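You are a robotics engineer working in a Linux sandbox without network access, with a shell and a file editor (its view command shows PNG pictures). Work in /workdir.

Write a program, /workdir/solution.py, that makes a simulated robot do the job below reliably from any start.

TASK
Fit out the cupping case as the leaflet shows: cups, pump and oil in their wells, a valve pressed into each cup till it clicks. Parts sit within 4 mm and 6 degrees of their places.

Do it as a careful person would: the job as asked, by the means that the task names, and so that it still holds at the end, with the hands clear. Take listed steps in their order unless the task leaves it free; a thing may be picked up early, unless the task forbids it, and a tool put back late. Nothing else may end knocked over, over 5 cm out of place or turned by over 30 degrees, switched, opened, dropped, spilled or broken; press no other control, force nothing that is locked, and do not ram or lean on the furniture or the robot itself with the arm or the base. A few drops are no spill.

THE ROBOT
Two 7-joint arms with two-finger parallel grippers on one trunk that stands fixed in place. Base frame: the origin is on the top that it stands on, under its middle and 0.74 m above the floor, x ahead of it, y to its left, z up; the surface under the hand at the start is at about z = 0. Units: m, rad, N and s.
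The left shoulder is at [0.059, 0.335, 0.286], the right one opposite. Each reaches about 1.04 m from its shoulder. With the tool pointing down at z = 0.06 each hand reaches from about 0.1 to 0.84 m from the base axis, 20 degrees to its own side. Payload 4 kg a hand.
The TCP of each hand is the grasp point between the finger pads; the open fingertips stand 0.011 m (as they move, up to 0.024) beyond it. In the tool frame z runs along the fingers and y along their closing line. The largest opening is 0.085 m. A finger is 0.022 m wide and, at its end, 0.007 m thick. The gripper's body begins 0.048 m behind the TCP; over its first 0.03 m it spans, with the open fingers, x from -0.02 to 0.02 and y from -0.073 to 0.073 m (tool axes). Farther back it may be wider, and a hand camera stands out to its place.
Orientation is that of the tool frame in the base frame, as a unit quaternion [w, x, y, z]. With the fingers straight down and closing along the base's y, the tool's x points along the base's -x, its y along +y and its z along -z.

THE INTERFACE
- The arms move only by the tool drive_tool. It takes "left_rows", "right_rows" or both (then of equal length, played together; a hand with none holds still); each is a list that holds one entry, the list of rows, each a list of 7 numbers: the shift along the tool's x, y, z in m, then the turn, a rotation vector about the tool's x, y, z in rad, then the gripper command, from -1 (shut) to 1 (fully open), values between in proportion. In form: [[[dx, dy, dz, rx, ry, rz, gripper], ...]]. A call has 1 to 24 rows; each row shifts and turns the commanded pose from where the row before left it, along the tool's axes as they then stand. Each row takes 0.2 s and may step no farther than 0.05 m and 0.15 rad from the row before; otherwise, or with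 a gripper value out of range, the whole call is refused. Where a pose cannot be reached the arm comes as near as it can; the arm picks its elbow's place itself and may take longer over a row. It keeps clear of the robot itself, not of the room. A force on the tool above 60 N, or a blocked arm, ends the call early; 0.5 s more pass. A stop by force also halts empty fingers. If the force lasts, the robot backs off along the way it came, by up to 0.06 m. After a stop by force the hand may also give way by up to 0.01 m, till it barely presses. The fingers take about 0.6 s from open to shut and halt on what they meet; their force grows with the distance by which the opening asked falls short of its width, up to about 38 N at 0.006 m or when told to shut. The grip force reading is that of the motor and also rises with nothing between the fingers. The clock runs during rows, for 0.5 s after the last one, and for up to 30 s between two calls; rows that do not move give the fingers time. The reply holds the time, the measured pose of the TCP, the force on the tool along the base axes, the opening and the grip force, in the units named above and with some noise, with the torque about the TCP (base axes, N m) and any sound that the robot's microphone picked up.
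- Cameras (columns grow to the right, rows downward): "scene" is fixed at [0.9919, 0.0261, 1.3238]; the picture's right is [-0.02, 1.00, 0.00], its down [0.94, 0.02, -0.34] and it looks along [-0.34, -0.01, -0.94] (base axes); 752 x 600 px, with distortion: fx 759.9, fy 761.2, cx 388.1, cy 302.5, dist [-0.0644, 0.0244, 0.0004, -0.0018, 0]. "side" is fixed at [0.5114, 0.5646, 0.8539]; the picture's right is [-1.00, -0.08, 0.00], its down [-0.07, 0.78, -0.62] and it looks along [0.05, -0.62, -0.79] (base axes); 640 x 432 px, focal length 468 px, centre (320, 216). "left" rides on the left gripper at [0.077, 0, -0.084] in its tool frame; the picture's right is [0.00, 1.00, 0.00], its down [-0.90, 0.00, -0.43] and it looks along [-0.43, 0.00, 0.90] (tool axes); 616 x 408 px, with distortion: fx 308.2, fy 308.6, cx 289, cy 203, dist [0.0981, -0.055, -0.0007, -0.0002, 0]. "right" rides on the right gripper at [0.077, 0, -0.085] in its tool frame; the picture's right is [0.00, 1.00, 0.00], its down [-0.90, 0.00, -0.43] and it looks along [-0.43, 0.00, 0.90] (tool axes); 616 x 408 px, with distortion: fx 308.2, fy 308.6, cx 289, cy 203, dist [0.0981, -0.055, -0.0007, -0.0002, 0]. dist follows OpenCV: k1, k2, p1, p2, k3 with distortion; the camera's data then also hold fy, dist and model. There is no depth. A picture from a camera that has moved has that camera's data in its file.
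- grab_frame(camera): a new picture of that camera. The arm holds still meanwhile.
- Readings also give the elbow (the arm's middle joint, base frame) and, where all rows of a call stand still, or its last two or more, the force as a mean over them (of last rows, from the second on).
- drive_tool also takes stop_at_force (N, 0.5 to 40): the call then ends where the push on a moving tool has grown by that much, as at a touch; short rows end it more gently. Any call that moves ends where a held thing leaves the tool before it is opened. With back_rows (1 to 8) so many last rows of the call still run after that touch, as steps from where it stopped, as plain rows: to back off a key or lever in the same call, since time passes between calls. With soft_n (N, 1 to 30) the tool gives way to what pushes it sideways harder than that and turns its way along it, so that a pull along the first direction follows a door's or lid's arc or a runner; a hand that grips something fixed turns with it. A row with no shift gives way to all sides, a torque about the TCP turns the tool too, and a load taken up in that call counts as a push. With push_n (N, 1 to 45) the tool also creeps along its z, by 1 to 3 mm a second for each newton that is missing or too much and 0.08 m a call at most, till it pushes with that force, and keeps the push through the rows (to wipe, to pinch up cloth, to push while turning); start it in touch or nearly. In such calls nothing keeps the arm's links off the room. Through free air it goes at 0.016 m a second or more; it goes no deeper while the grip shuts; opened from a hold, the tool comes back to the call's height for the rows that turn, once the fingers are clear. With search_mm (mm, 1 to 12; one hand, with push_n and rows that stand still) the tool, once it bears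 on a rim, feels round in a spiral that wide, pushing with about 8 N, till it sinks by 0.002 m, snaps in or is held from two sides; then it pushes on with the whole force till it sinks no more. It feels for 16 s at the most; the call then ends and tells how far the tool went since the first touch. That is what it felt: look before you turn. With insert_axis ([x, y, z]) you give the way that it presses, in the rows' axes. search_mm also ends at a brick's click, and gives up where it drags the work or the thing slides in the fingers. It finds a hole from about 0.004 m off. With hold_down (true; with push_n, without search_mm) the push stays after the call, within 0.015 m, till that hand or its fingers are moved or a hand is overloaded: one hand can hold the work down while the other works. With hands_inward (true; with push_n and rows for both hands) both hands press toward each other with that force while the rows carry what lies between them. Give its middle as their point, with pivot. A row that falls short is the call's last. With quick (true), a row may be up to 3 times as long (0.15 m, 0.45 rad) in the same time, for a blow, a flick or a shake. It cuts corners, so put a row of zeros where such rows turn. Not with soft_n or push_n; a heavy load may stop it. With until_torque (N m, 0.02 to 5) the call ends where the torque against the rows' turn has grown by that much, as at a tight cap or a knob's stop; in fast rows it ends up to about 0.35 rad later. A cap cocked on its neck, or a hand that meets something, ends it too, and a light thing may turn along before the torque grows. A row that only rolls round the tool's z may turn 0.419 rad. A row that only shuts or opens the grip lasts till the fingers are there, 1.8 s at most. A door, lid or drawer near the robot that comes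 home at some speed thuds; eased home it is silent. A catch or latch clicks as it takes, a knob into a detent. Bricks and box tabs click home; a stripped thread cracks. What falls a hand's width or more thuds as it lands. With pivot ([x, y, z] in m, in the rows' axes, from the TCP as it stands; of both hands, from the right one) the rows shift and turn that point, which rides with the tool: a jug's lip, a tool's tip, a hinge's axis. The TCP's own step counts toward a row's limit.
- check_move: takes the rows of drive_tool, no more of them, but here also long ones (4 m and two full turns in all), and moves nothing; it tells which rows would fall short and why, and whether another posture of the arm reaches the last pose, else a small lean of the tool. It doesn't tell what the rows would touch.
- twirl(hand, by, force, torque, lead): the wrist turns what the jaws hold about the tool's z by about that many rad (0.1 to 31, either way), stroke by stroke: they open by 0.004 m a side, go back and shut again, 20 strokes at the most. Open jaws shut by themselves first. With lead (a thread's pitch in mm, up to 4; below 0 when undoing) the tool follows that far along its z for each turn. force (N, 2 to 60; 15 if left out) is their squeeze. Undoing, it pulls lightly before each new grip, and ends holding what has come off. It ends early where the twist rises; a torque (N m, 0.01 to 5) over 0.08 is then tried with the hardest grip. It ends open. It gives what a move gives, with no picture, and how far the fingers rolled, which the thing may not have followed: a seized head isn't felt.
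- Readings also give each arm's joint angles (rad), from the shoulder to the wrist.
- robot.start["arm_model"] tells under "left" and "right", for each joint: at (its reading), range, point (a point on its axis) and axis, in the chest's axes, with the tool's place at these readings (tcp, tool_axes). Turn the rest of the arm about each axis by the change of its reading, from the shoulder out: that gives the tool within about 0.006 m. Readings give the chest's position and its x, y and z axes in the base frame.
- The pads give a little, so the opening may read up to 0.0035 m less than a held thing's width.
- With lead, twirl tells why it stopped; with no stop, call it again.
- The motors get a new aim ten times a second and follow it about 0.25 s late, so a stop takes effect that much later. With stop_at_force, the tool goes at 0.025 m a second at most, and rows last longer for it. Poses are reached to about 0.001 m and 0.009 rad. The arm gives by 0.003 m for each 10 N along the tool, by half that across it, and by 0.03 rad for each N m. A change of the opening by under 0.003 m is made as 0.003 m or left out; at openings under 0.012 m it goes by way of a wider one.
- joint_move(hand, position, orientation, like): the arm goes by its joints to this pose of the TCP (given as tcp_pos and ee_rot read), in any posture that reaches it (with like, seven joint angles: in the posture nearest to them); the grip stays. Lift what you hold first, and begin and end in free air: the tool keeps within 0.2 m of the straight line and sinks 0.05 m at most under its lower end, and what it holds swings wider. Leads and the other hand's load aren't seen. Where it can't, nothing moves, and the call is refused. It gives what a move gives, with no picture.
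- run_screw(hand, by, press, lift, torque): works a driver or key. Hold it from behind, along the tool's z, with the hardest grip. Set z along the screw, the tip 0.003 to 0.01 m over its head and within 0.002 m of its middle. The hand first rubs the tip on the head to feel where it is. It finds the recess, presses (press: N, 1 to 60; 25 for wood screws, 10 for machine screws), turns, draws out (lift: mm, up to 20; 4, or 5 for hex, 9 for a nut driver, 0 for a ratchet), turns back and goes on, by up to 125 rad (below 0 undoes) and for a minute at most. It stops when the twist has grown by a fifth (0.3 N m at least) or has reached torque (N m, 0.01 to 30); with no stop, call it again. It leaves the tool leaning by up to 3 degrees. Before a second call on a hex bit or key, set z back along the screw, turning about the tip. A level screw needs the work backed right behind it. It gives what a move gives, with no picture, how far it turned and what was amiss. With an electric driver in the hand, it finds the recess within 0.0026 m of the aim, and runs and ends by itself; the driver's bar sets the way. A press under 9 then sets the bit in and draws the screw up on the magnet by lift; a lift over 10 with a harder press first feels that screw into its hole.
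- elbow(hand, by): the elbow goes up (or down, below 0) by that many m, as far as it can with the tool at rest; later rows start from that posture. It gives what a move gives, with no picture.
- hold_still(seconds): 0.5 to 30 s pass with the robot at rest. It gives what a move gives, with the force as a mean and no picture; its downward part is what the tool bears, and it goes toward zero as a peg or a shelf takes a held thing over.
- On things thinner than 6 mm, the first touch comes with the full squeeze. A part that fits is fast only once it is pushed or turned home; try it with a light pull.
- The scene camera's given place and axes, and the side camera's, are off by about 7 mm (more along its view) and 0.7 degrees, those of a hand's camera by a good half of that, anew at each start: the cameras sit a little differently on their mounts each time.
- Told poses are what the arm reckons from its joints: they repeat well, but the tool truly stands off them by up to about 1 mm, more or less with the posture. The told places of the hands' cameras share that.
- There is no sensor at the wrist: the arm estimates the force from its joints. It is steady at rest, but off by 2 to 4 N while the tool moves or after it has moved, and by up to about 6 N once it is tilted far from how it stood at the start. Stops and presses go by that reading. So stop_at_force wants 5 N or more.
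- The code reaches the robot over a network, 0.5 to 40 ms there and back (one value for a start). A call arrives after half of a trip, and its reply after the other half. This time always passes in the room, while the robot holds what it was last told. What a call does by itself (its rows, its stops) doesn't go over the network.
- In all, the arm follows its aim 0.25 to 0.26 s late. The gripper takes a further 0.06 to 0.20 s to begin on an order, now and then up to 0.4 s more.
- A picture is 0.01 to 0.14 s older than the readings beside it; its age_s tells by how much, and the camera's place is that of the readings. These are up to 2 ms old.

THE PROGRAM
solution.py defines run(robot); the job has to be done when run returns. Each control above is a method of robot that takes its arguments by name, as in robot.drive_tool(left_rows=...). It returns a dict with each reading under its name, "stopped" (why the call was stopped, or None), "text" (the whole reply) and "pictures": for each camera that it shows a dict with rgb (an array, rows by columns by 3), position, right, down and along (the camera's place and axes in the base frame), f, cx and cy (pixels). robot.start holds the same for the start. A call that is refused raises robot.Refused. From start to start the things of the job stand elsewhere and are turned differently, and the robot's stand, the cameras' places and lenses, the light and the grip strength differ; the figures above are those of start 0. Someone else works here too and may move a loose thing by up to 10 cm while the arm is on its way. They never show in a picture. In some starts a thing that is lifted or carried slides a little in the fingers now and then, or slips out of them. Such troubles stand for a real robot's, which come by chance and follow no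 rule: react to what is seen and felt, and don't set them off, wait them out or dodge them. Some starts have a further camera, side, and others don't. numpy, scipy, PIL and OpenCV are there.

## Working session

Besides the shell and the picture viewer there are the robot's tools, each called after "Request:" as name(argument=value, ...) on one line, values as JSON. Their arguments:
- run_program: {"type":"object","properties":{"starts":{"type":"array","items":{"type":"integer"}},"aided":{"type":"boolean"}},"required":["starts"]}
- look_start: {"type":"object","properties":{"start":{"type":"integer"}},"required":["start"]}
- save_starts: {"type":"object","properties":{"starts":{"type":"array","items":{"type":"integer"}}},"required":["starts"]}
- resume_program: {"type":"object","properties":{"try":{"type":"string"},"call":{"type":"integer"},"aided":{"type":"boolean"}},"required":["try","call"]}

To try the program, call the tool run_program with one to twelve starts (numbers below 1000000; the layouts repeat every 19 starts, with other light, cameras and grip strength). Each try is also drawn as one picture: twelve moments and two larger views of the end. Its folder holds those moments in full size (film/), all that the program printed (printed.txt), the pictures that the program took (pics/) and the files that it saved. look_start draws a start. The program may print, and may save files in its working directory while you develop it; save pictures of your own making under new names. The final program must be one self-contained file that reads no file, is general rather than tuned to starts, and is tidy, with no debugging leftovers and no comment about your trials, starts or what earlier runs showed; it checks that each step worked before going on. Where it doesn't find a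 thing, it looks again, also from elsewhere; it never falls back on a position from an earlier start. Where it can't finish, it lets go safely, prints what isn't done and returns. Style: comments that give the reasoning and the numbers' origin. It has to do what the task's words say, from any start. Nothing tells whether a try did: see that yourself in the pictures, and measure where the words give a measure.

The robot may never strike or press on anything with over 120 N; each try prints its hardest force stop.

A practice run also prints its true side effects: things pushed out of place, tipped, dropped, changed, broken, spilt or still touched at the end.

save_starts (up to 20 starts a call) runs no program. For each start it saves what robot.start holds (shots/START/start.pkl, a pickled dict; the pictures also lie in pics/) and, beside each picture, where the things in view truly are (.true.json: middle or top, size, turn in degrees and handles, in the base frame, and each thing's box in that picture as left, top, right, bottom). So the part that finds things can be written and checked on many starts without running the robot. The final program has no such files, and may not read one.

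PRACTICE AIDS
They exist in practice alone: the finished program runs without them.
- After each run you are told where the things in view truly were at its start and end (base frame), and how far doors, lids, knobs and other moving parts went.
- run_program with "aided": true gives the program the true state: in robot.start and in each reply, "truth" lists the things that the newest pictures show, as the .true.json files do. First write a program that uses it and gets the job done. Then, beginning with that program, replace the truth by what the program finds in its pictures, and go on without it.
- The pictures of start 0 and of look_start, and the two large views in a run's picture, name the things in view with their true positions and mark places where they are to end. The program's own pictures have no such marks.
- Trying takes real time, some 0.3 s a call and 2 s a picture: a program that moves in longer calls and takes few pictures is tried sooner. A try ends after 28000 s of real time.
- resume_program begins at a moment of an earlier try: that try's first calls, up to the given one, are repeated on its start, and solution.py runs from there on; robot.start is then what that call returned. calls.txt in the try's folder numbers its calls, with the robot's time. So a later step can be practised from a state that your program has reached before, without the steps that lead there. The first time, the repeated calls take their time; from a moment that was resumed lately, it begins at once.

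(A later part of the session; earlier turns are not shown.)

View /workdir/v/sc0.png

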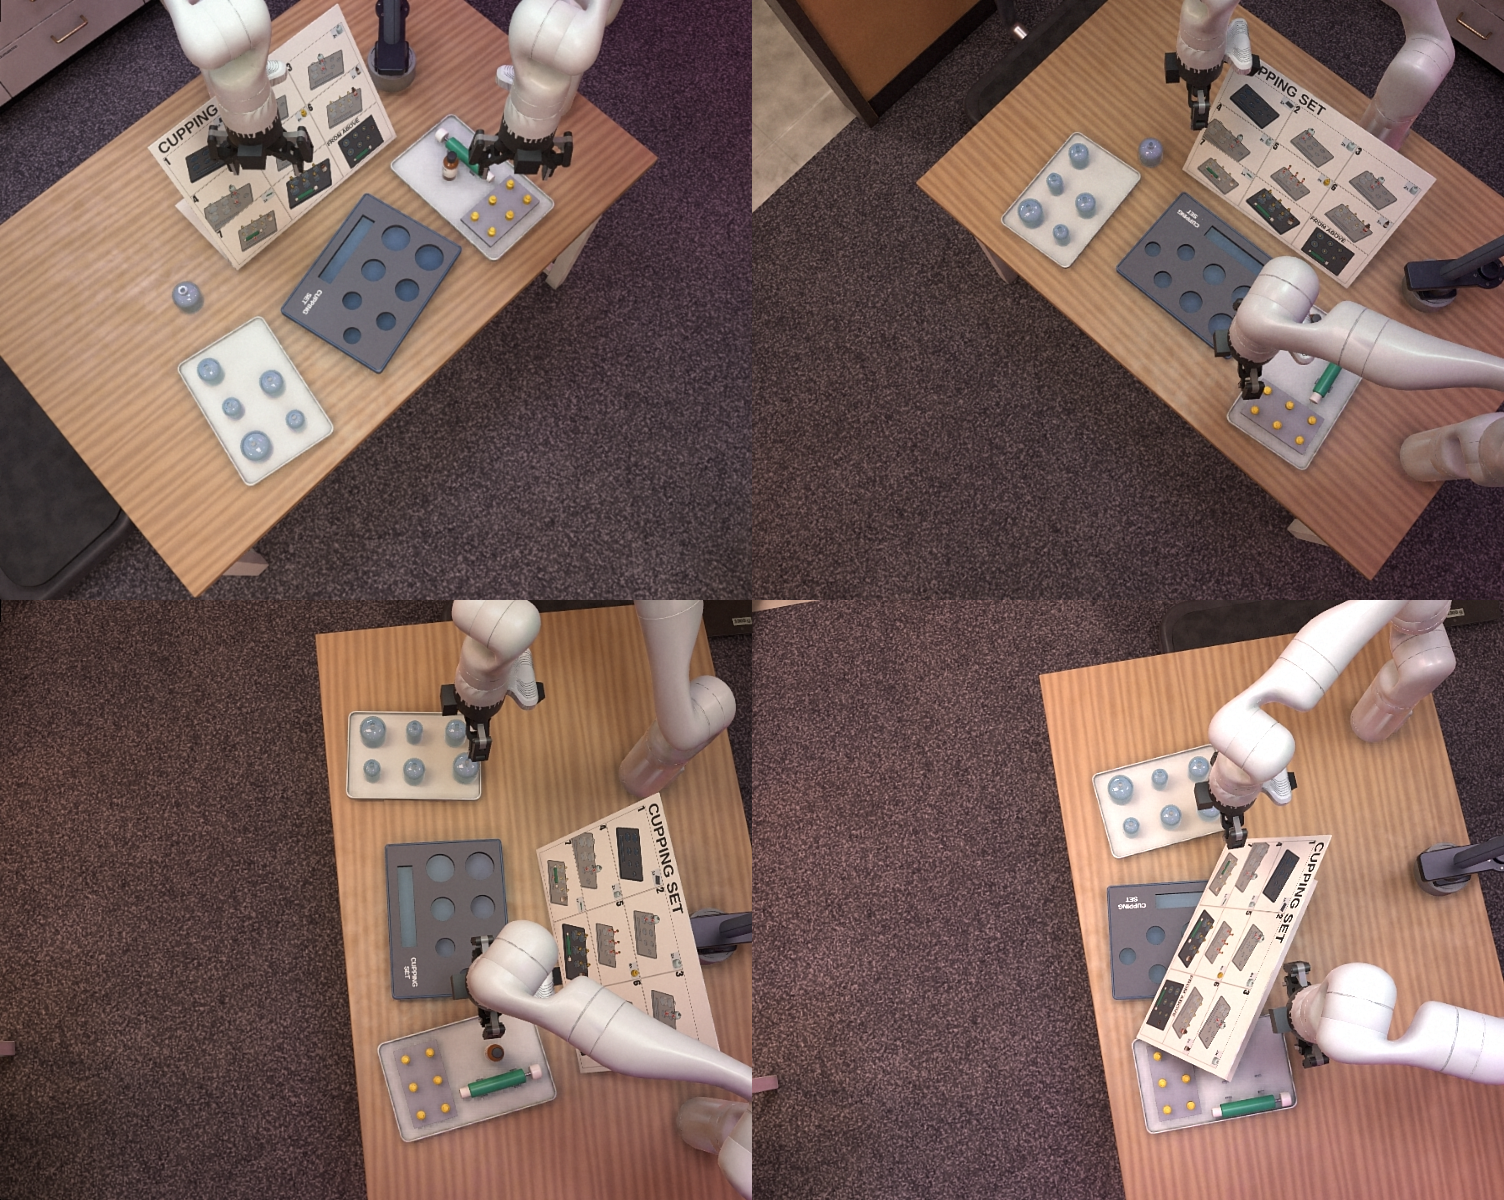

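View /workdir/v/sc4.png

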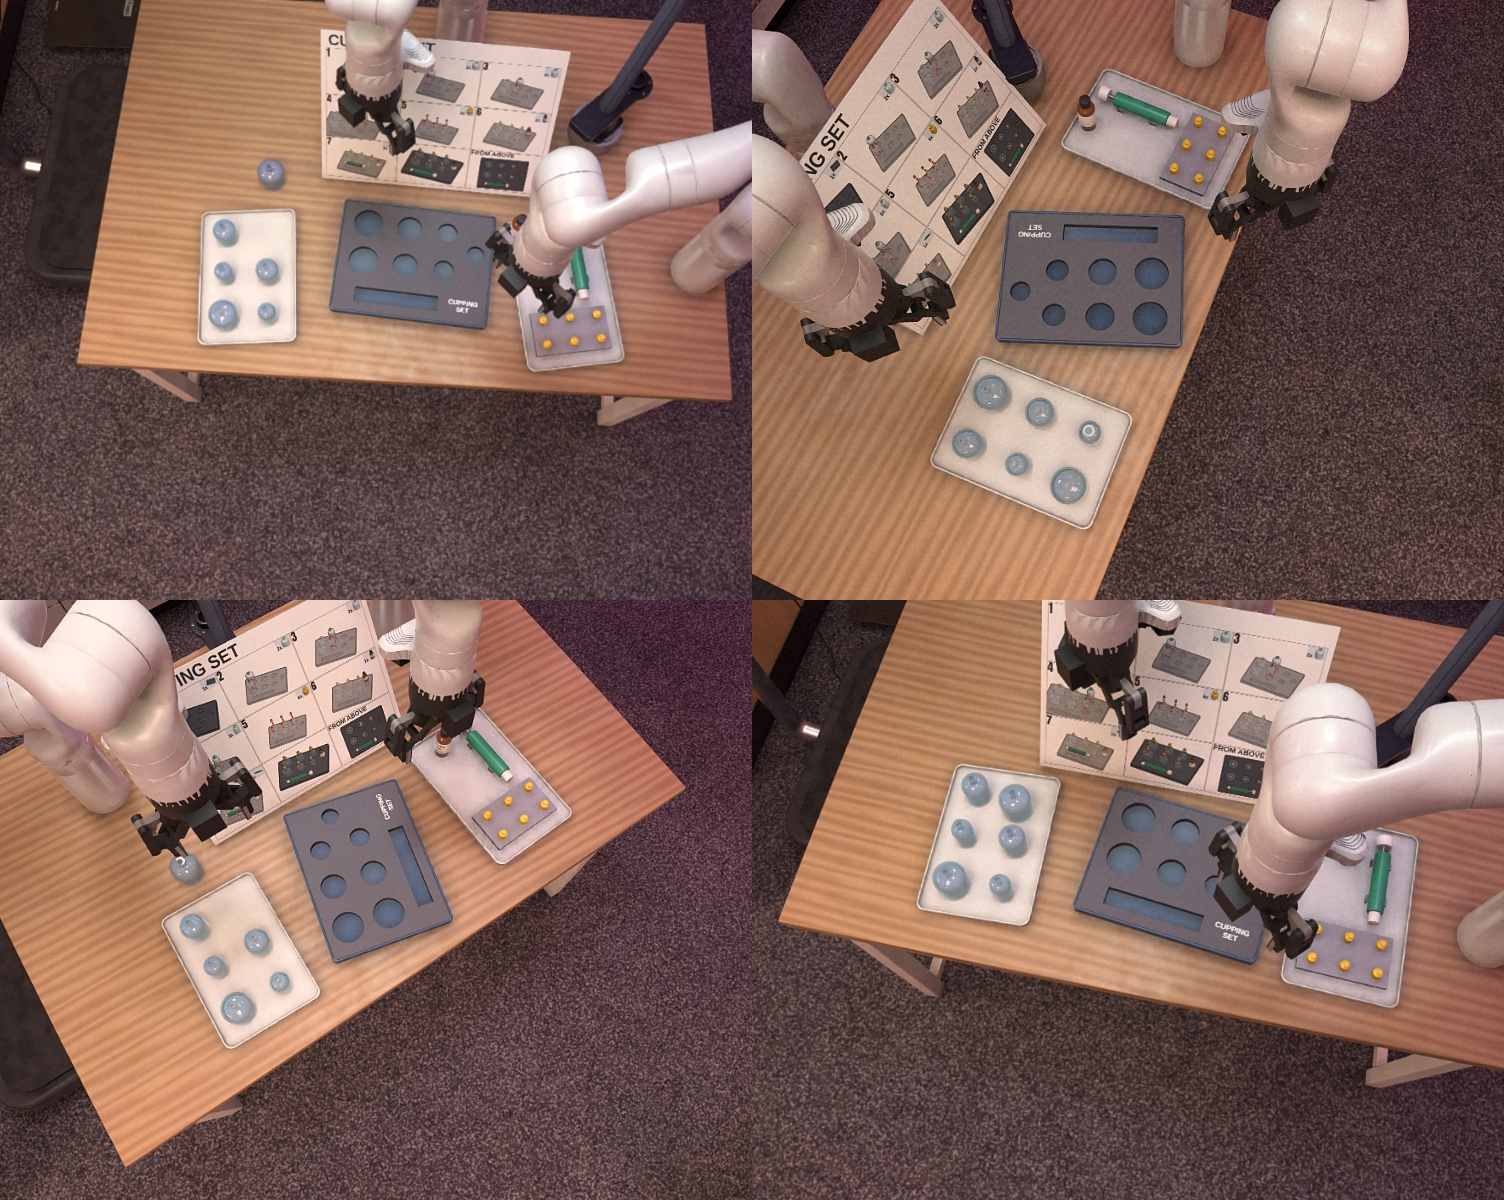

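View /workdir/v/sc8.png

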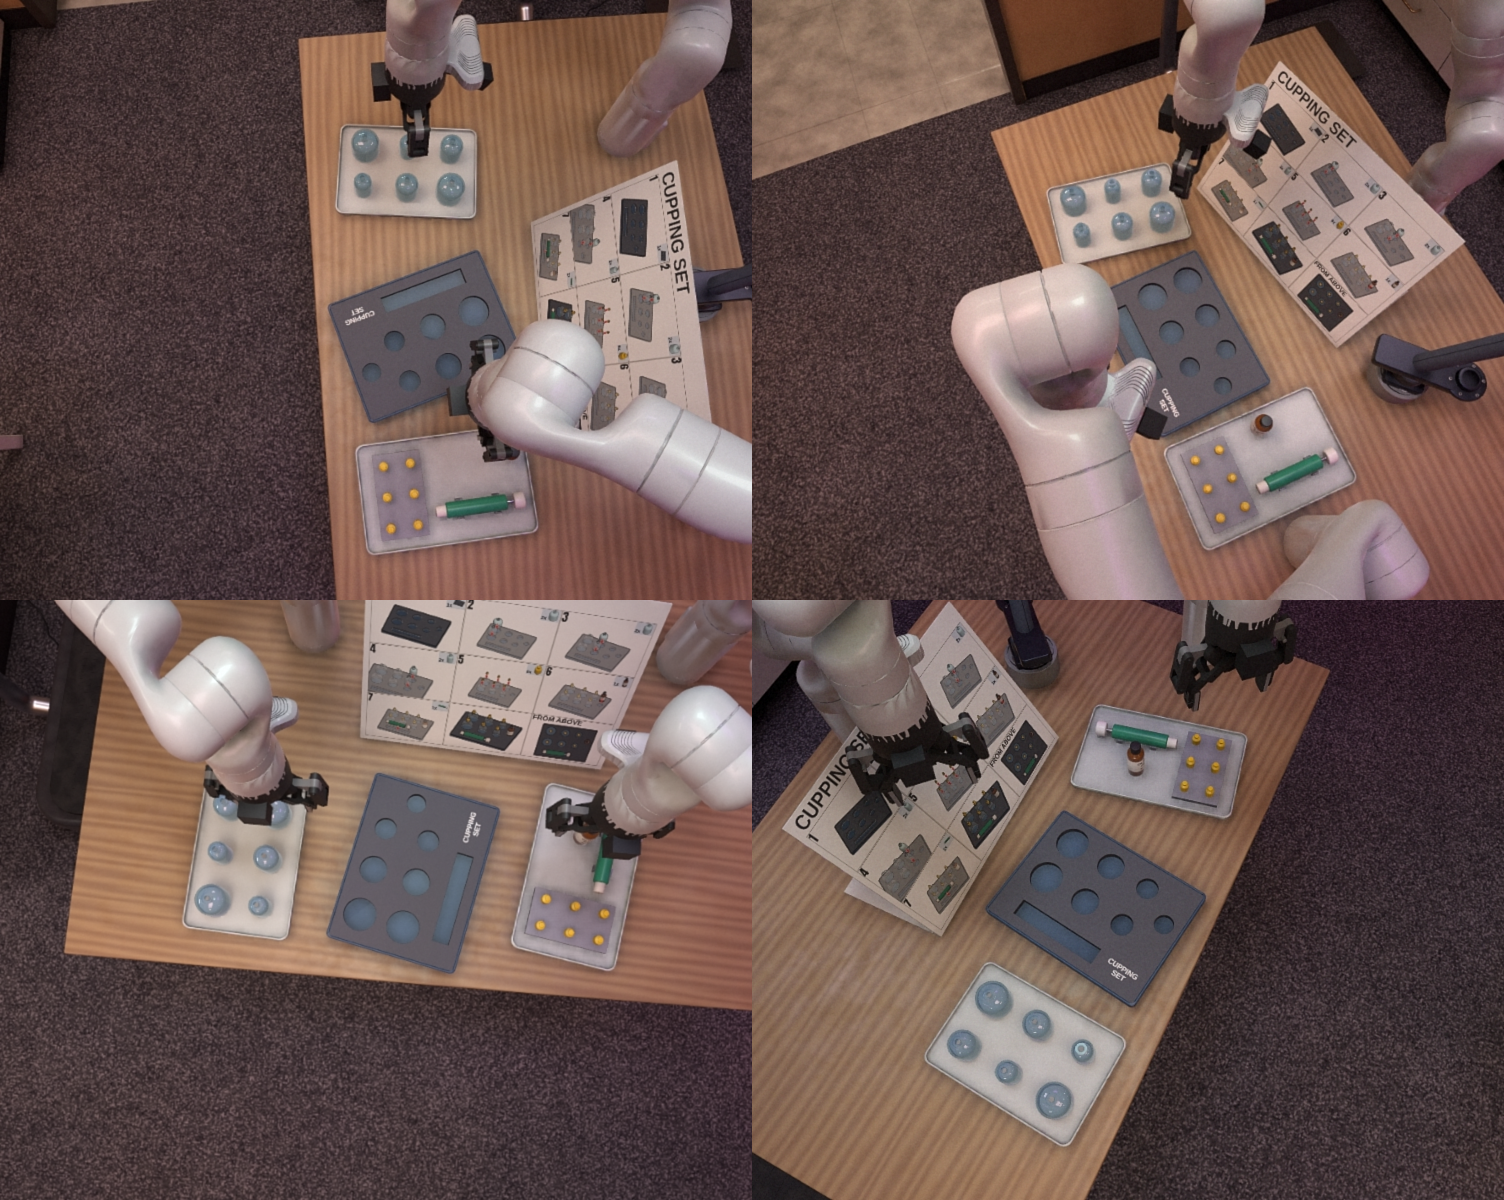

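View /workdir/v/sc12.png

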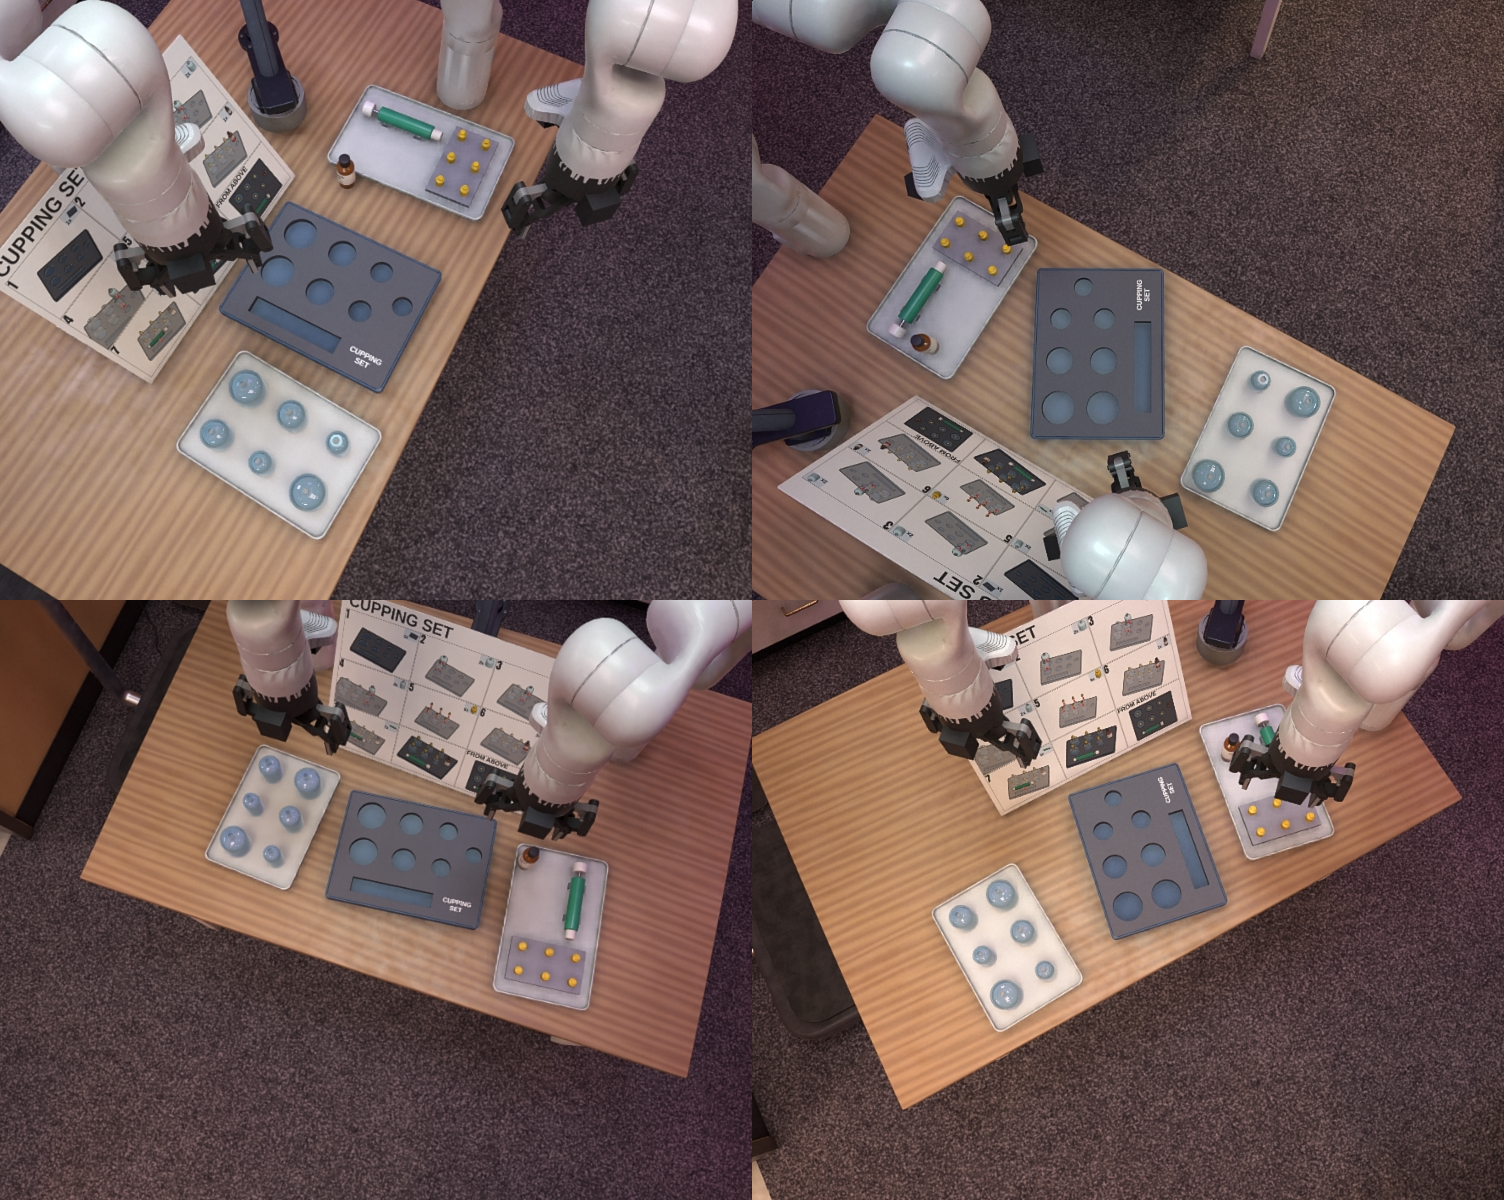

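View /workdir/v/sc16.png

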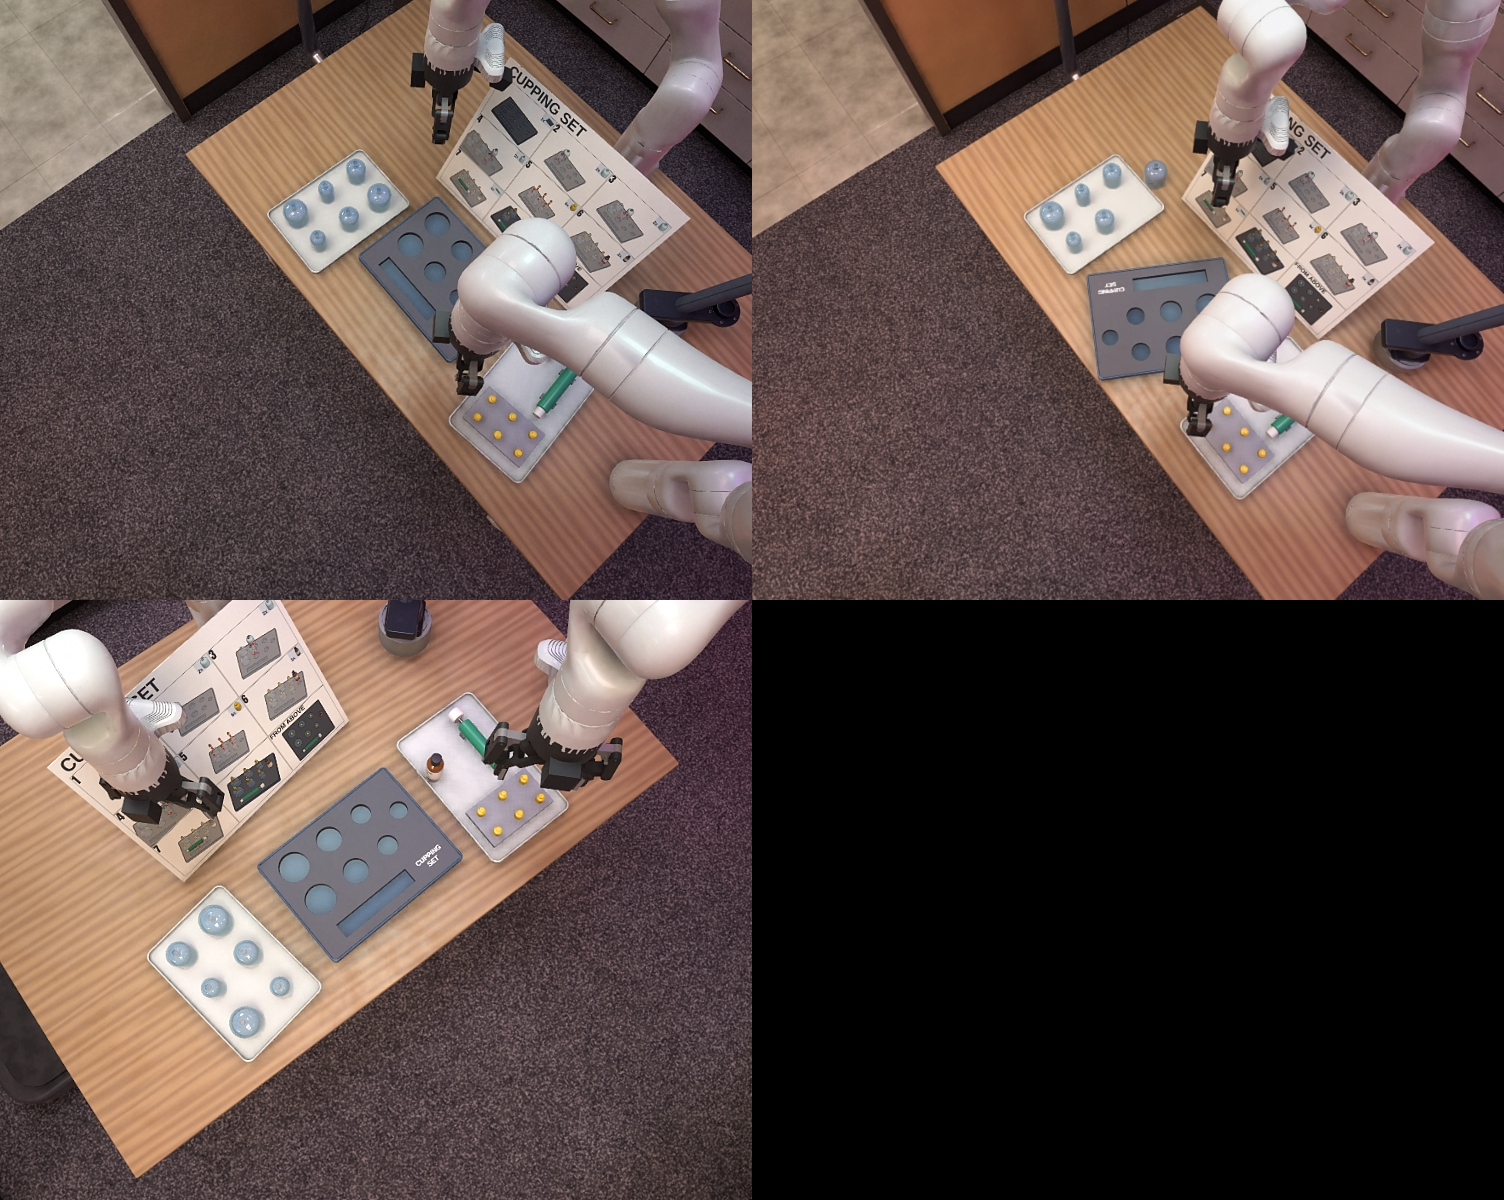

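```bash
cd /workdir; cat > tab.py <<'E'
import json,pickle,glob,sys
import numpy as np
def truth(s):
    T={}
    for f in sorted(glob.glob(f'shots/{s}/pics/*.true.json')):
        for t in json.load(open(f))['things']:
            T[(t['name'],tuple(t['centre']))]=t
    return list(T.values())
if __name__=='__main__':
  for s in map(int,sys.argv[1:]):
    d=pickle.load(open(f'shots/{s}/start.pkl','rb'))
    print('==',s,'L',d['left_tcp_pos'],d['left_ee_rot'],'R',d['right_tcp_pos'],d['right_ee_rot'],'chest',d['chest position'], 'cam',d['pictures']['scene']['position'], round(d['pictures']['scene']['f']), list(d['pictures']))
    T=truth(s)
    for n in ['cupping case','leaflet','hand pump','glide oil bottle']:
        for t in T:
            if t['name']==n: print('  ',n,t['centre'],t['yaw'],t['tilt'],t['size'])
    print('   cups',[(t['name'][0],*t['centre'][:2]) for t in T if 'vacuum' in t['name']])
    print('   valves',[tuple(t['centre'][:2]) for t in T if 'valve' in t['name']])
    print('   other',[t for t in T if not any(k in t['name'] for k in ['valve','vacuum','case','leaflet','pump','oil'])])
E
python3 tab.py $(seq 0 18)
```

```text
== 0 L [0.4164, 0.1954, 0.3225] [0.0, 0.0, 1.0, 0.0] R [0.4238, -0.1784, 0.3337] [0.0, -0.001, 1.0, 0.001] chest [-0.0003, 0.0, 0.2856] cam [0.9919 0.0261 1.3238] 760 ['scene', 'right', 'left', 'side']
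   cupping case [0.476, -0.026, 0.011] -31.0 0 [0.29, 0.22, 0.022]
   leaflet [0.241, -0.203, 0.133] 135.0 0 [0.42, 0.193, 0.265]
   hand pump [0.208, 0.15, 0.017] -135.0 5 [0.15, 0.026, 0.026]
   glide oil bottle [0.245, 0.119, 0.042] 17.0 0 [0.03, 0.03, 0.075]
   cups [('l', 0.519, -0.366), ('l', 0.791, -0.216), ('m', 0.661, -0.308), ('m', 0.68, -0.196), ('s', 0.726, -0.262), ('s', 0.745, -0.15)]
   valves [(0.375, 0.198), (0.343, 0.166), (0.339, 0.233), (0.308, 0.202), (0.304, 0.269), (0.272, 0.237)]
   other []
== 1 L [0.4295, 0.1653, 0.285] [0.0, 0.0, 1.0, 0.0] R [0.4672, -0.2781, 0.2963] [0.001, 0.0, 1.0, 0.0] chest [-0.0001, -0.0001, 0.2857] cam [0.585  0.3737 1.3613] 709 ['scene', 'right', 'left', 'side']
   cupping case [0.447, -0.058, 0.011] -43.0 0 [0.29, 0.22, 0.022]
   leaflet [0.253, -0.222, 0.133] 138.0 0 [0.42, 0.193, 0.265]
   hand pump [0.216, 0.154, 0.017] -128.0 5 [0.15, 0.026, 0.026]
   glide oil bottle [0.251, 0.065, 0.042] -41.0 0 [0.03, 0.03, 0.075]
   cups [('l', 0.538, -0.329), ('l', 0.791, -0.206), ('m', 0.687, -0.328), ('m', 0.678, -0.215), ('s', 0.739, -0.267), ('s', 0.73, -0.154)]
   valves [(0.376, 0.221), (0.348, 0.186), (0.337, 0.252), (0.309, 0.217), (0.298, 0.283), (0.27, 0.248)]
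   other []
== 2 L [0.4554, 0.068, 0.2603] [0.001, -0.001, 1.0, -0.001] R [0.4228, -0.3416, 0.2812] [0.001, 0.0, 1.0, 0.0] chest [-0.0001, 0.0, 0.2859] cam [0.5971 0.142  1.3961] 760 ['scene', 'right', 'left', 'side']
   cupping case [0.473, -0.087, 0.011] 87.0 0 [0.29, 0.22, 0.022]
   hand pump [0.414, 0.218, 0.017] -170.0 5 [0.15, 0.026, 0.026]
   glide oil bottle [0.421, 0.166, 0.042] 81.0 0 [0.03, 0.03, 0.075]
   cups [('l', 0.405, -0.37), ('l', 0.574, -0.462), ('m', 0.415, -0.443), ('m', 0.504, -0.373), ('s', 0.495, -0.452), ('s', 0.584, -0.383)]
   valves [(0.578, 0.161), (0.534, 0.154), (0.57, 0.21), (0.525, 0.203), (0.561, 0.26), (0.517, 0.252), (0.471, 0.194)]
   other []
== 3 L [0.4088, 0.2118, 0.3519] [0.001, 0.0, 1.0, 0.0] R [0.4424, -0.1251, 0.2807] [0.002, 0.001, 1.0, 0.001] chest [0.0001, 0.0, 0.2858] cam [0.6268 0.1748 1.4488] 743 ['scene', 'right', 'left', 'side']
   cupping case [0.524, 0.043, 0.011] -7.0 0 [0.29, 0.22, 0.022]
   leaflet [0.448, 0.091, 0.16] 55.0 2 [0.42, 0.193, 0.265]
   hand pump [0.458, 0.375, 0.017] -180.0 128 [0.15, 0.026, 0.026]
   glide oil bottle [0.51, 0.261, 0.019] 88.0 90 [0.03, 0.03, 0.075]
   cups [('l', 0.429, -0.202), ('l', 0.596, -0.267), ('m', 0.436, -0.282), ('m', 0.509, -0.195), ('s', 0.516, -0.275), ('s', 0.588, -0.188)]
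   valves [(0.615, 0.254), (0.57, 0.254), (0.615, 0.304), (0.57, 0.304), (0.615, 0.354), (0.57, 0.354)]
   other []
== 4 L [0.4296, 0.1624, 0.3056] [0.0, 0.0, 1.0, -0.001] R [0.4322, -0.1569, 0.3329] [0.0, 0.0, 1.0, 0.0] chest [-0.0, 0.0, 0.2857] cam [0.7931 0.2725 1.3501] 760 ['scene', 'right', 'left', 'side']
   cupping case [0.453, -0.032, 0.011] 131.0 0 [0.29, 0.22, 0.022]
   leaflet [0.253, -0.193, 0.133] 133.0 0 [0.42, 0.193, 0.265]
   hand pump [0.222, 0.168, 0.017] -125.0 5 [0.15, 0.026, 0.026]
   glide oil bottle [0.264, 0.05, 0.042] 168.0 0 [0.03, 0.03, 0.075]
   cups [('l', 0.538, -0.346), ('l', 0.781, -0.185), ('m', 0.679, -0.309), ('m', 0.668, -0.196), ('s', 0.73, -0.247), ('s', 0.719, -0.135)]
   valves [(0.378, 0.244), (0.352, 0.207), (0.337, 0.273), (0.311, 0.236), (0.296, 0.301), (0.271, 0.265)]
   other []
== 5 L [0.5091, 0.1895, 0.2673] [0.001, 0.0, 1.0, -0.001] R [0.4805, -0.2526, 0.2853] [0.0, 0.0, 1.0, 0.001] chest [-0.0001, -0.0, 0.2858] cam [ 0.7597 -0.0772  0.985 ] 640 ['scene', 'right', 'left', 'side']
   cupping case [0.409, -0.015, 0.011] -115.0 0 [0.29, 0.22, 0.022]
   hand pump [0.149, 0.173, 0.017] -138.0 5 [0.15, 0.026, 0.026]
   glide oil bottle [0.138, 0.082, 0.042] -136.0 0 [0.03, 0.03, 0.075]
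   cups [('l', 0.526, -0.222), ('l', 0.695, -0.163), ('m', 0.583, -0.278), ('m', 0.582, -0.164), ('s', 0.639, -0.22), ('s', 0.637, -0.107)]
   valves [(0.318, 0.211), (0.284, 0.182), (0.285, 0.249), (0.251, 0.219), (0.251, 0.286), (0.218, 0.256)]
   other [{'name': 'cup tray', 'centre': [0.61, -0.192, 0.006], 'size': [0.18, 0.26, 0.012], 'yaw': 136.0, 'tilt': 0, 'foot_top_z': [0.0, 0.012], 'box': [148, 268, 307, 376]}]
== 6 L [0.4415, 0.1282, 0.2748] [0.0, -0.001, 1.0, 0.0] R [0.4169, -0.1942, 0.3238] [0.0, -0.001, 1.0, 0.001] chest [-0.0002, -0.0001, 0.2858] cam [ 0.7851 -0.1808  0.9974] 590 ['scene', 'right', 'left', 'side']
   cupping case [0.468, -0.008, 0.011] 166.0 0 [0.29, 0.22, 0.022]
   hand pump [0.399, 0.31, 0.017] -178.0 5 [0.15, 0.026, 0.026]
   glide oil bottle [0.347, 0.246, 0.042] 23.0 0 [0.03, 0.03, 0.075]
   cups [('l', 0.295, -0.274), ('l', 0.559, -0.319), ('m', 0.399, -0.313), ('m', 0.482, -0.236), ('s', 0.479, -0.316), ('s', 0.562, -0.239)]
   valves [(0.554, 0.232), (0.509, 0.23), (0.552, 0.282), (0.507, 0.28), (0.55, 0.332), (0.505, 0.33), (0.452, 0.278)]
   other []
== 7 L [0.437, 0.1419, 0.2962] [-0.001, 0.0, 1.0, 0.0] R [0.4261, -0.1724, 0.2928] [0.0, -0.001, 1.0, 0.0] chest [0.0, -0.0003, 0.2858] cam [0.6811 0.279  1.0176] 689 ['scene', 'right', 'left', 'side']
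   cupping case [0.398, -0.018, 0.011] 129.0 0 [0.29, 0.22, 0.022]
   leaflet [0.268, -0.232, 0.133] 135.0 0 [0.42, 0.193, 0.265]
   hand pump [0.146, 0.162, 0.017] -138.0 5 [0.15, 0.026, 0.026]
   glide oil bottle [0.16, 0.101, 0.042] -49.0 0 [0.03, 0.03, 0.075]
   cups [('l', 0.556, -0.261), ('l', 0.706, -0.201), ('m', 0.597, -0.318), ('m', 0.593, -0.205), ('s', 0.652, -0.26), ('s', 0.647, -0.147)]
   valves [(0.315, 0.202), (0.281, 0.172), (0.281, 0.239), (0.248, 0.209), (0.247, 0.276), (0.214, 0.246)]
   other []
== 8 L [0.4346, 0.152, 0.2651] [0.0, 0.0, 1.0, 0.0] R [0.4868, -0.2422, 0.2824] [0.0, 0.001, 1.0, 0.0] chest [0.0, -0.0, 0.2859] cam [0.5639 0.1762 1.0393] 585 ['scene', 'right', 'left', 'side']
   cupping case [0.479, 0.023, 0.011] 16.0 0 [0.29, 0.22, 0.022]
   hand pump [0.418, 0.318, 0.017] -178.0 5 [0.15, 0.026, 0.026]
   glide oil bottle [0.363, 0.232, 0.042] 164.0 0 [0.03, 0.03, 0.075]
   cups [('l', 0.407, -0.238), ('l', 0.555, -0.339), ('m', 0.396, -0.318), ('m', 0.486, -0.249), ('s', 0.475, -0.329), ('s', 0.566, -0.26)]
   valves [(0.573, 0.24), (0.528, 0.238), (0.571, 0.29), (0.526, 0.288), (0.569, 0.34), (0.524, 0.338)]
   other [{'name': 'cup tray', 'centre': [0.481, -0.289, 0.006], 'size': [0.18, 0.26, 0.012], 'yaw': 82.0, 'tilt': 0, 'foot_top_z': [0.0, 0.012], 'box': [108, 256, 286, 420]}]
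== 9 L [0.4463, 0.3099, 0.3488] [0.0, 0.0, 1.0, 0.001] R [0.4517, -0.0864, 0.2906] [0.0, 0.001, 1.0, 0.0] chest [-0.0001, -0.0001, 0.2858] cam [0.3475 0.3796 0.9923] 569 ['scene', 'right', 'left', 'side']
   cupping case [0.39, 0.086, 0.011] 138.0 0 [0.29, 0.22, 0.022]
   leaflet [0.243, -0.203, 0.133] 149.0 0 [0.42, 0.193, 0.265]
   hand pump [0.121, 0.229, 0.017] -135.0 5 [0.15, 0.026, 0.026]
   glide oil bottle [0.204, 0.181, 0.042] 163.0 0 [0.03, 0.03, 0.075]
   cups [('l', 0.51, -0.131), ('l', 0.686, -0.099), ('m', 0.558, -0.195), ('m', 0.574, -0.083), ('s', 0.622, -0.147), ('s', 0.638, -0.035)]
   valves [(0.287, 0.277), (0.256, 0.245), (0.252, 0.312), (0.22, 0.281), (0.217, 0.348), (0.185, 0.316)]
   other []
== 10 L [0.4476, 0.1048, 0.2483] [0.0, -0.001, 1.0, 0.0] R [0.4432, -0.315, 0.2484] [0.002, 0.0, 1.0, 0.0] chest [-0.0, -0.0, 0.2858] cam [ 0.6519 -0.145   1.0528] 626 ['scene', 'right', 'left', 'side']
   cupping case [0.486, -0.12, 0.011] 168.0 0 [0.29, 0.22, 0.022]
   hand pump [0.421, 0.202, 0.017] 171.0 5 [0.15, 0.026, 0.026]
   glide oil bottle [0.399, 0.161, 0.042] 96.0 0 [0.03, 0.03, 0.075]
   cups [('l', 0.406, -0.36), ('l', 0.562, -0.447), ('m', 0.402, -0.44), ('m', 0.486, -0.364), ('s', 0.482, -0.444), ('s', 0.566, -0.368)]
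   valves [(0.558, 0.095), (0.513, 0.102), (0.566, 0.144), (0.521, 0.152), (0.574, 0.193), (0.53, 0.201), (0.467, 0.161)]
   other []
== 11 L [0.4202, 0.1862, 0.3454] [0.0, 0.001, 1.0, 0.0] R [0.4192, -0.1881, 0.3299] [0.0, 0.0, 1.0, 0.0] chest [-0.0, -0.0001, 0.2858] cam [ 0.873  -0.0844  0.9803] 637 ['scene', 'right', 'left', 'side']
   cupping case [0.509, -0.037, 0.011] 37.0 0 [0.29, 0.22, 0.022]
   leaflet [0.258, -0.216, 0.133] 136.0 0 [0.42, 0.193, 0.265]
   hand pump [0.225, 0.132, 0.017] -123.0 5 [0.15, 0.026, 0.026]
   glide oil bottle [0.284, 0.11, 0.042] 129.0 0 [0.03, 0.03, 0.075]
   cups [('l', 0.61, -0.233), ('l', 0.783, -0.188), ('m', 0.662, -0.293), ('m', 0.67, -0.18), ('s', 0.722, -0.241), ('s', 0.73, -0.128)]
   valves [(0.378, 0.213), (0.354, 0.175), (0.336, 0.24), (0.312, 0.203), (0.294, 0.268), (0.27, 0.23)]
   other []
== 12 L [0.4759, 0.2631, 0.2962] [0.001, -0.001, 1.0, 0.0] R [0.4398, -0.1362, 0.3369] [0.0, 0.0, 1.0, 0.0] chest [0.0, -0.0, 0.2857] cam [ 0.7507 -0.0349  0.9821] 641 ['scene', 'right', 'left', 'side']
   cupping case [0.376, -0.01, 0.011] 45.0 0 [0.29, 0.22, 0.022]
   leaflet [0.217, -0.228, 0.133] 133.0 0 [0.42, 0.193, 0.265]
   hand pump [0.106, 0.2, 0.017] -133.0 6 [0.15, 0.026, 0.026]
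   glide oil bottle [0.182, 0.074, 0.038] 20.0 0 [0.03, 0.03, 0.075]
   cups [('l', 0.489, -0.173), ('l', 0.662, -0.128), ('m', 0.541, -0.233), ('m', 0.549, -0.12), ('s', 0.601, -0.18), ('s', 0.609, -0.067)]
   valves [(0.27, 0.255), (0.24, 0.222), (0.234, 0.289), (0.203, 0.256), (0.197, 0.323), (0.166, 0.29)]
   other []
== 13 L [0.4325, 0.1571, 0.3157] [-0.001, 0.0, 1.0, -0.001] R [0.4809, -0.2548, 0.2622] [0.001, 0.0, 1.0, 0.0] chest [-0.0001, -0.0001, 0.2857] cam [ 0.5026 -0.1684  1.0452] 607 ['scene', 'right', 'left', 'side']
   cupping case [0.484, -0.015, 0.011] 74.0 0 [0.29, 0.22, 0.022]
   leaflet [0.249, -0.217, 0.133] 135.0 0 [0.42, 0.193, 0.265]
   hand pump [0.207, 0.158, 0.017] -136.0 5 [0.15, 0.026, 0.026]
   glide oil bottle [0.207, 0.073, 0.042] -2.0 0 [0.03, 0.03, 0.075]
   cups [('l', 0.602, -0.259), ('l', 0.788, -0.19), ('m', 0.681, -0.309), ('m', 0.675, -0.196), ('s', 0.734, -0.25), ('s', 0.728, -0.137)]
   valves [(0.375, 0.203), (0.342, 0.172), (0.34, 0.239), (0.308, 0.208), (0.306, 0.275), (0.273, 0.244)]
   other []
== 14 L [0.4362, 0.1449, 0.3247] [0.0, 0.0, 1.0, 0.0] R [0.423, -0.1791, 0.346] [0.0, 0.0, 1.0, 0.001] chest [0.0001, -0.0001, 0.2859] cam [0.7522 0.0473 1.026 ] 558 ['scene', 'right', 'left', 'side']
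   cupping case [0.437, 0.002, 0.011] 96.0 0 [0.29, 0.22, 0.022]
   hand pump [0.421, 0.318, 0.017] -175.0 5 [0.15, 0.026, 0.026]
   glide oil bottle [0.375, 0.209, 0.042] 38.0 0 [0.03, 0.03, 0.075]
   cups [('l', 0.359, -0.236), ('l', 0.513, -0.327), ('m', 0.353, -0.316), ('m', 0.439, -0.242), ('s', 0.433, -0.322), ('s', 0.518, -0.247)]
   valves [(0.58, 0.249), (0.535, 0.245), (0.575, 0.299), (0.531, 0.294), (0.571, 0.348), (0.526, 0.344), (0.476, 0.289)]
   other []
== 15 L [0.436, 0.1461, 0.3259] [0.0, 0.0, 1.0, 0.0] R [0.4868, -0.242, 0.3206] [0.0, 0.0, 1.0, 0.0] chest [0.0, -0.0002, 0.2858] cam [0.7785 0.0542 1.0464] 573 ['scene', 'right', 'left', 'side']
   cupping case [0.472, -0.025, 0.011] -146.0 0 [0.29, 0.22, 0.022]
   leaflet [0.266, -0.229, 0.133] 135.0 0 [0.42, 0.193, 0.265]
   hand pump [0.209, 0.157, 0.017] -146.0 5 [0.15, 0.026, 0.026]
   glide oil bottle [0.242, 0.076, 0.042] 134.0 0 [0.03, 0.03, 0.075]
   cups [('l', 0.631, -0.251), ('l', 0.798, -0.186), ('m', 0.691, -0.305), ('m', 0.685, -0.192), ('s', 0.744, -0.245), ('s', 0.739, -0.132)]
   valves [(0.382, 0.171), (0.345, 0.147), (0.355, 0.213), (0.317, 0.188), (0.327, 0.255), (0.289, 0.23)]
   other []
== 16 L [0.4343, 0.1487, 0.2937] [-0.001, 0.002, 1.0, 0.0] R [0.4874, -0.2403, 0.2862] [0.0, 0.0, 1.0, 0.0] chest [0.0001, -0.0, 0.2858] cam [0.543  0.3056 1.0129] 518 ['scene', 'right', 'left', 'side']
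   cupping case [0.446, -0.052, 0.011] 134.0 0 [0.29, 0.22, 0.022]
   leaflet [0.254, -0.205, 0.133] 136.0 0 [0.42, 0.193, 0.265]
   hand pump [0.207, 0.157, 0.017] -128.0 5 [0.15, 0.026, 0.026]
   glide oil bottle [0.232, 0.086, 0.042] -134.0 0 [0.03, 0.03, 0.075]
   cups [('l', 0.59, -0.214), ('l', 0.762, -0.163), ('m', 0.645, -0.272), ('m', 0.649, -0.159), ('s', 0.703, -0.218), ('s', 0.707, -0.105)]
   valves [(0.366, 0.226), (0.339, 0.191), (0.326, 0.257), (0.299, 0.221), (0.287, 0.287), (0.259, 0.252)]
   other []
== 17 L [0.4284, 0.1657, 0.2648] [0.0, 0.004, 1.0, 0.001] R [0.42, -0.1863, 0.259] [0.0, 0.0, 1.0, 0.0] chest [0.0001, -0.0001, 0.2859] cam [0.5071 0.2843 1.0065] 509 ['scene', 'right', 'left', 'side']
   cupping case [0.483, -0.006, 0.011] 15.0 0 [0.29, 0.22, 0.022]
   leaflet [0.253, -0.213, 0.133] 137.0 0 [0.42, 0.193, 0.265]
   hand pump [0.208, 0.15, 0.017] -135.0 5 [0.15, 0.026, 0.026]
   glide oil bottle [0.241, 0.098, 0.042] -52.0 0 [0.03, 0.03, 0.075]
   cups [('l', 0.535, -0.329), ('l', 0.743, -0.198), ('m', 0.629, -0.311), ('m', 0.629, -0.198), ('s', 0.686, -0.255), ('s', 0.686, -0.141)]
   valves [(0.375, 0.198), (0.343, 0.166), (0.339, 0.233), (0.308, 0.202), (0.304, 0.269), (0.272, 0.237)]
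   other []
== 18 L [0.4086, 0.2107, 0.3416] [0.0, -0.001, 1.0, -0.002] R [0.4779, -0.2582, 0.2438] [0.0, -0.001, 1.0, 0.0] chest [-0.0, -0.0, 0.2858] cam [0.7198 0.0658 1.0222] 593 ['scene', 'right', 'left', 'side']
   cupping case [0.466, -0.017, 0.011] 138.0 0 [0.29, 0.22, 0.022]
   leaflet [0.315, -0.277, 0.133] 145.0 0 [0.42, 0.193, 0.265]
   hand pump [0.212, 0.164, 0.017] -134.0 5 [0.15, 0.026, 0.026]
   glide oil bottle [0.284, 0.09, 0.042] 37.0 0 [0.03, 0.03, 0.075]
   cups [('l', 0.604, -0.244), ('l', 0.763, -0.161), ('m', 0.669, -0.291), ('m', 0.651, -0.179), ('s', 0.716, -0.226), ('s', 0.698, -0.114)]
   valves [(0.378, 0.215), (0.347, 0.182), (0.342, 0.25), (0.311, 0.217), (0.306, 0.284), (0.275, 0.252)]
   other []
```

```bash
cd /workdir; python3 -c "
import cv2
a=cv2.imread('shots/9/pics/000_scene.png')[40:360,430:730]
b=cv2.imread('shots/10/pics/000_scene.png')[0:180,350:680]
cv2.imwrite('v/a.png',cv2.resize(a,None,fx=3.5,fy=3.5,interpolation=cv2.INTER_CUBIC))
cv2.imwrite('v/b.png',cv2.resize(b,None,fx=4,fy=4,interpolation=cv2.INTER_CUBIC))
"
```

```text
(no output)
```

View /workdir/v/b.png

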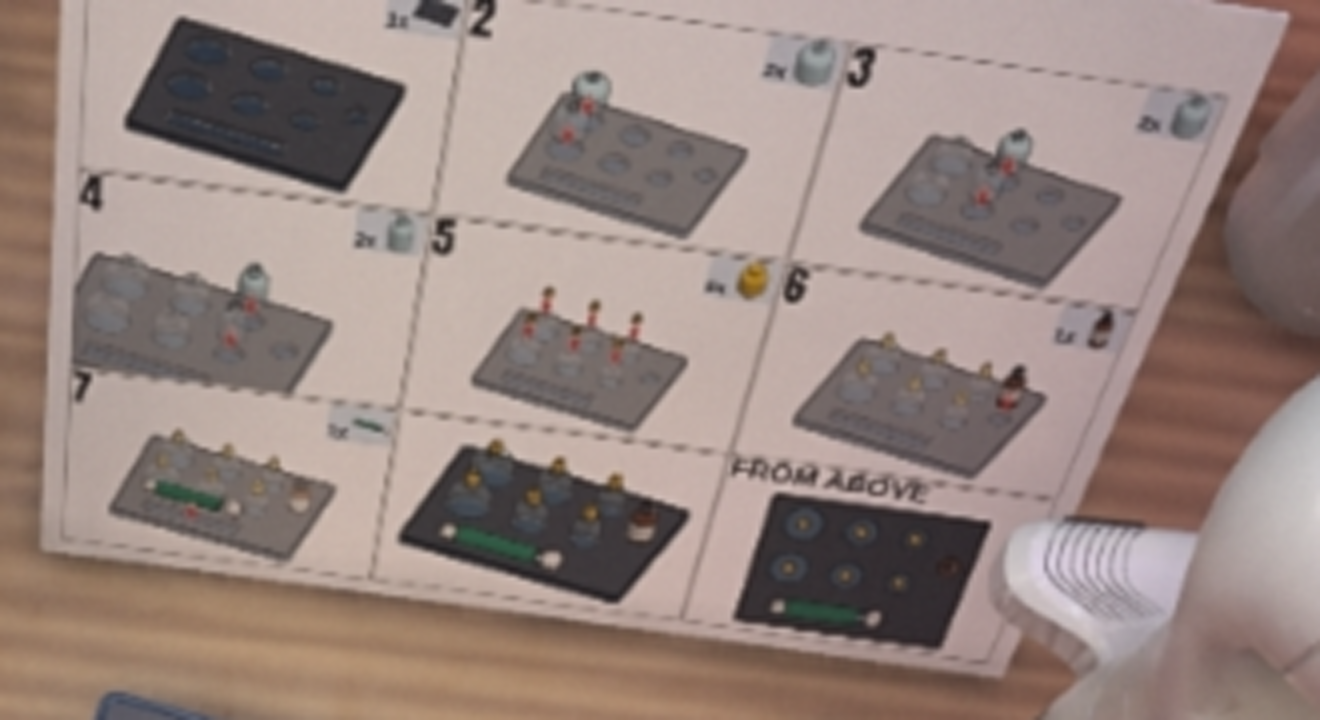

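Request:
save_starts(starts=[19,20,21,22,23,24,25,26,27,28,29,30,31,32,33,34,35,36,37,41])

```text
shots/19: start.pkl, pics/000_scene.true.json, pics/000_right.true.json, pics/000_left.true.json, pics/000_side.true.json
shots/20: start.pkl, pics/000_scene.true.json, pics/000_right.true.json, pics/000_left.true.json, pics/000_side.true.json
shots/21: start.pkl, pics/000_scene.true.json, pics/000_right.true.json, pics/000_left.true.json, pics/000_side.true.json
shots/22: start.pkl, pics/000_scene.true.json, pics/000_right.true.json, pics/000_left.true.json, pics/000_side.true.json
shots/23: start.pkl, pics/000_scene.true.json, pics/000_right.true.json, pics/000_left.true.json, pics/000_side.true.json
shots/24: start.pkl, pics/000_scene.true.json, pics/000_right.true.json, pics/000_left.true.json, pics/000_side.true.json
shots/25: start.pkl, pics/000_scene.true.json, pics/000_right.true.json, pics/000_left.true.json, pics/000_side.true.json
shots/26: start.pkl, pics/000_scene.true.json, pics/000_right.true.json, pics/000_left.true.json, pics/000_side.true.json
shots/27: start.pkl, pics/000_scene.true.json, pics/000_right.true.json, pics/000_left.true.json, pics/000_side.true.json
shots/28: start.pkl, pics/000_scene.true.json, pics/000_right.true.json, pics/000_left.true.json, pics/000_side.true.json
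shots/29: start.pkl, pics/000_scene.true.json, pics/000_right.true.json, pics/000_left.true.json, pics/000_side.true.json
shots/30: start.pkl, pics/000_scene.true.json, pics/000_right.true.json, pics/000_left.true.json, pics/000_side.true.json
shots/31: start.pkl, pics/000_scene.true.json, pics/000_right.true.json, pics/000_left.true.json, pics/000_side.true.json
shots/32: start.pkl, pics/000_scene.true.json, pics/000_right.true.json, pics/000_left.true.json, pics/000_side.true.json
shots/33: start.pkl, pics/000_scene.true.json, pics/000_right.true.json, pics/000_left.true.json, pics/000_side.true.json
shots/34: start.pkl, pics/000_scene.true.json, pics/000_right.true.json, pics/000_left.true.json, pics/000_side.true.json
shots/35: start.pkl, pics/000_scene.true.json, pics/000_right.true.json, pics/000_left.true.json, pics/000_side.true.json
shots/36: start.pkl, pics/000_scene.true.json, pics/000_right.true.json, pics/000_left.true.json, pics/000_side.true.json
shots/37: start.pkl, pics/000_scene.true.json, pics/000_right.true.json, pics/000_left.true.json, pics/000_side.true.json
shots/41: start.pkl, pics/000_scene.true.json, pics/000_right.true.json, pics/000_left.true.json, pics/000_side.true.json
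```

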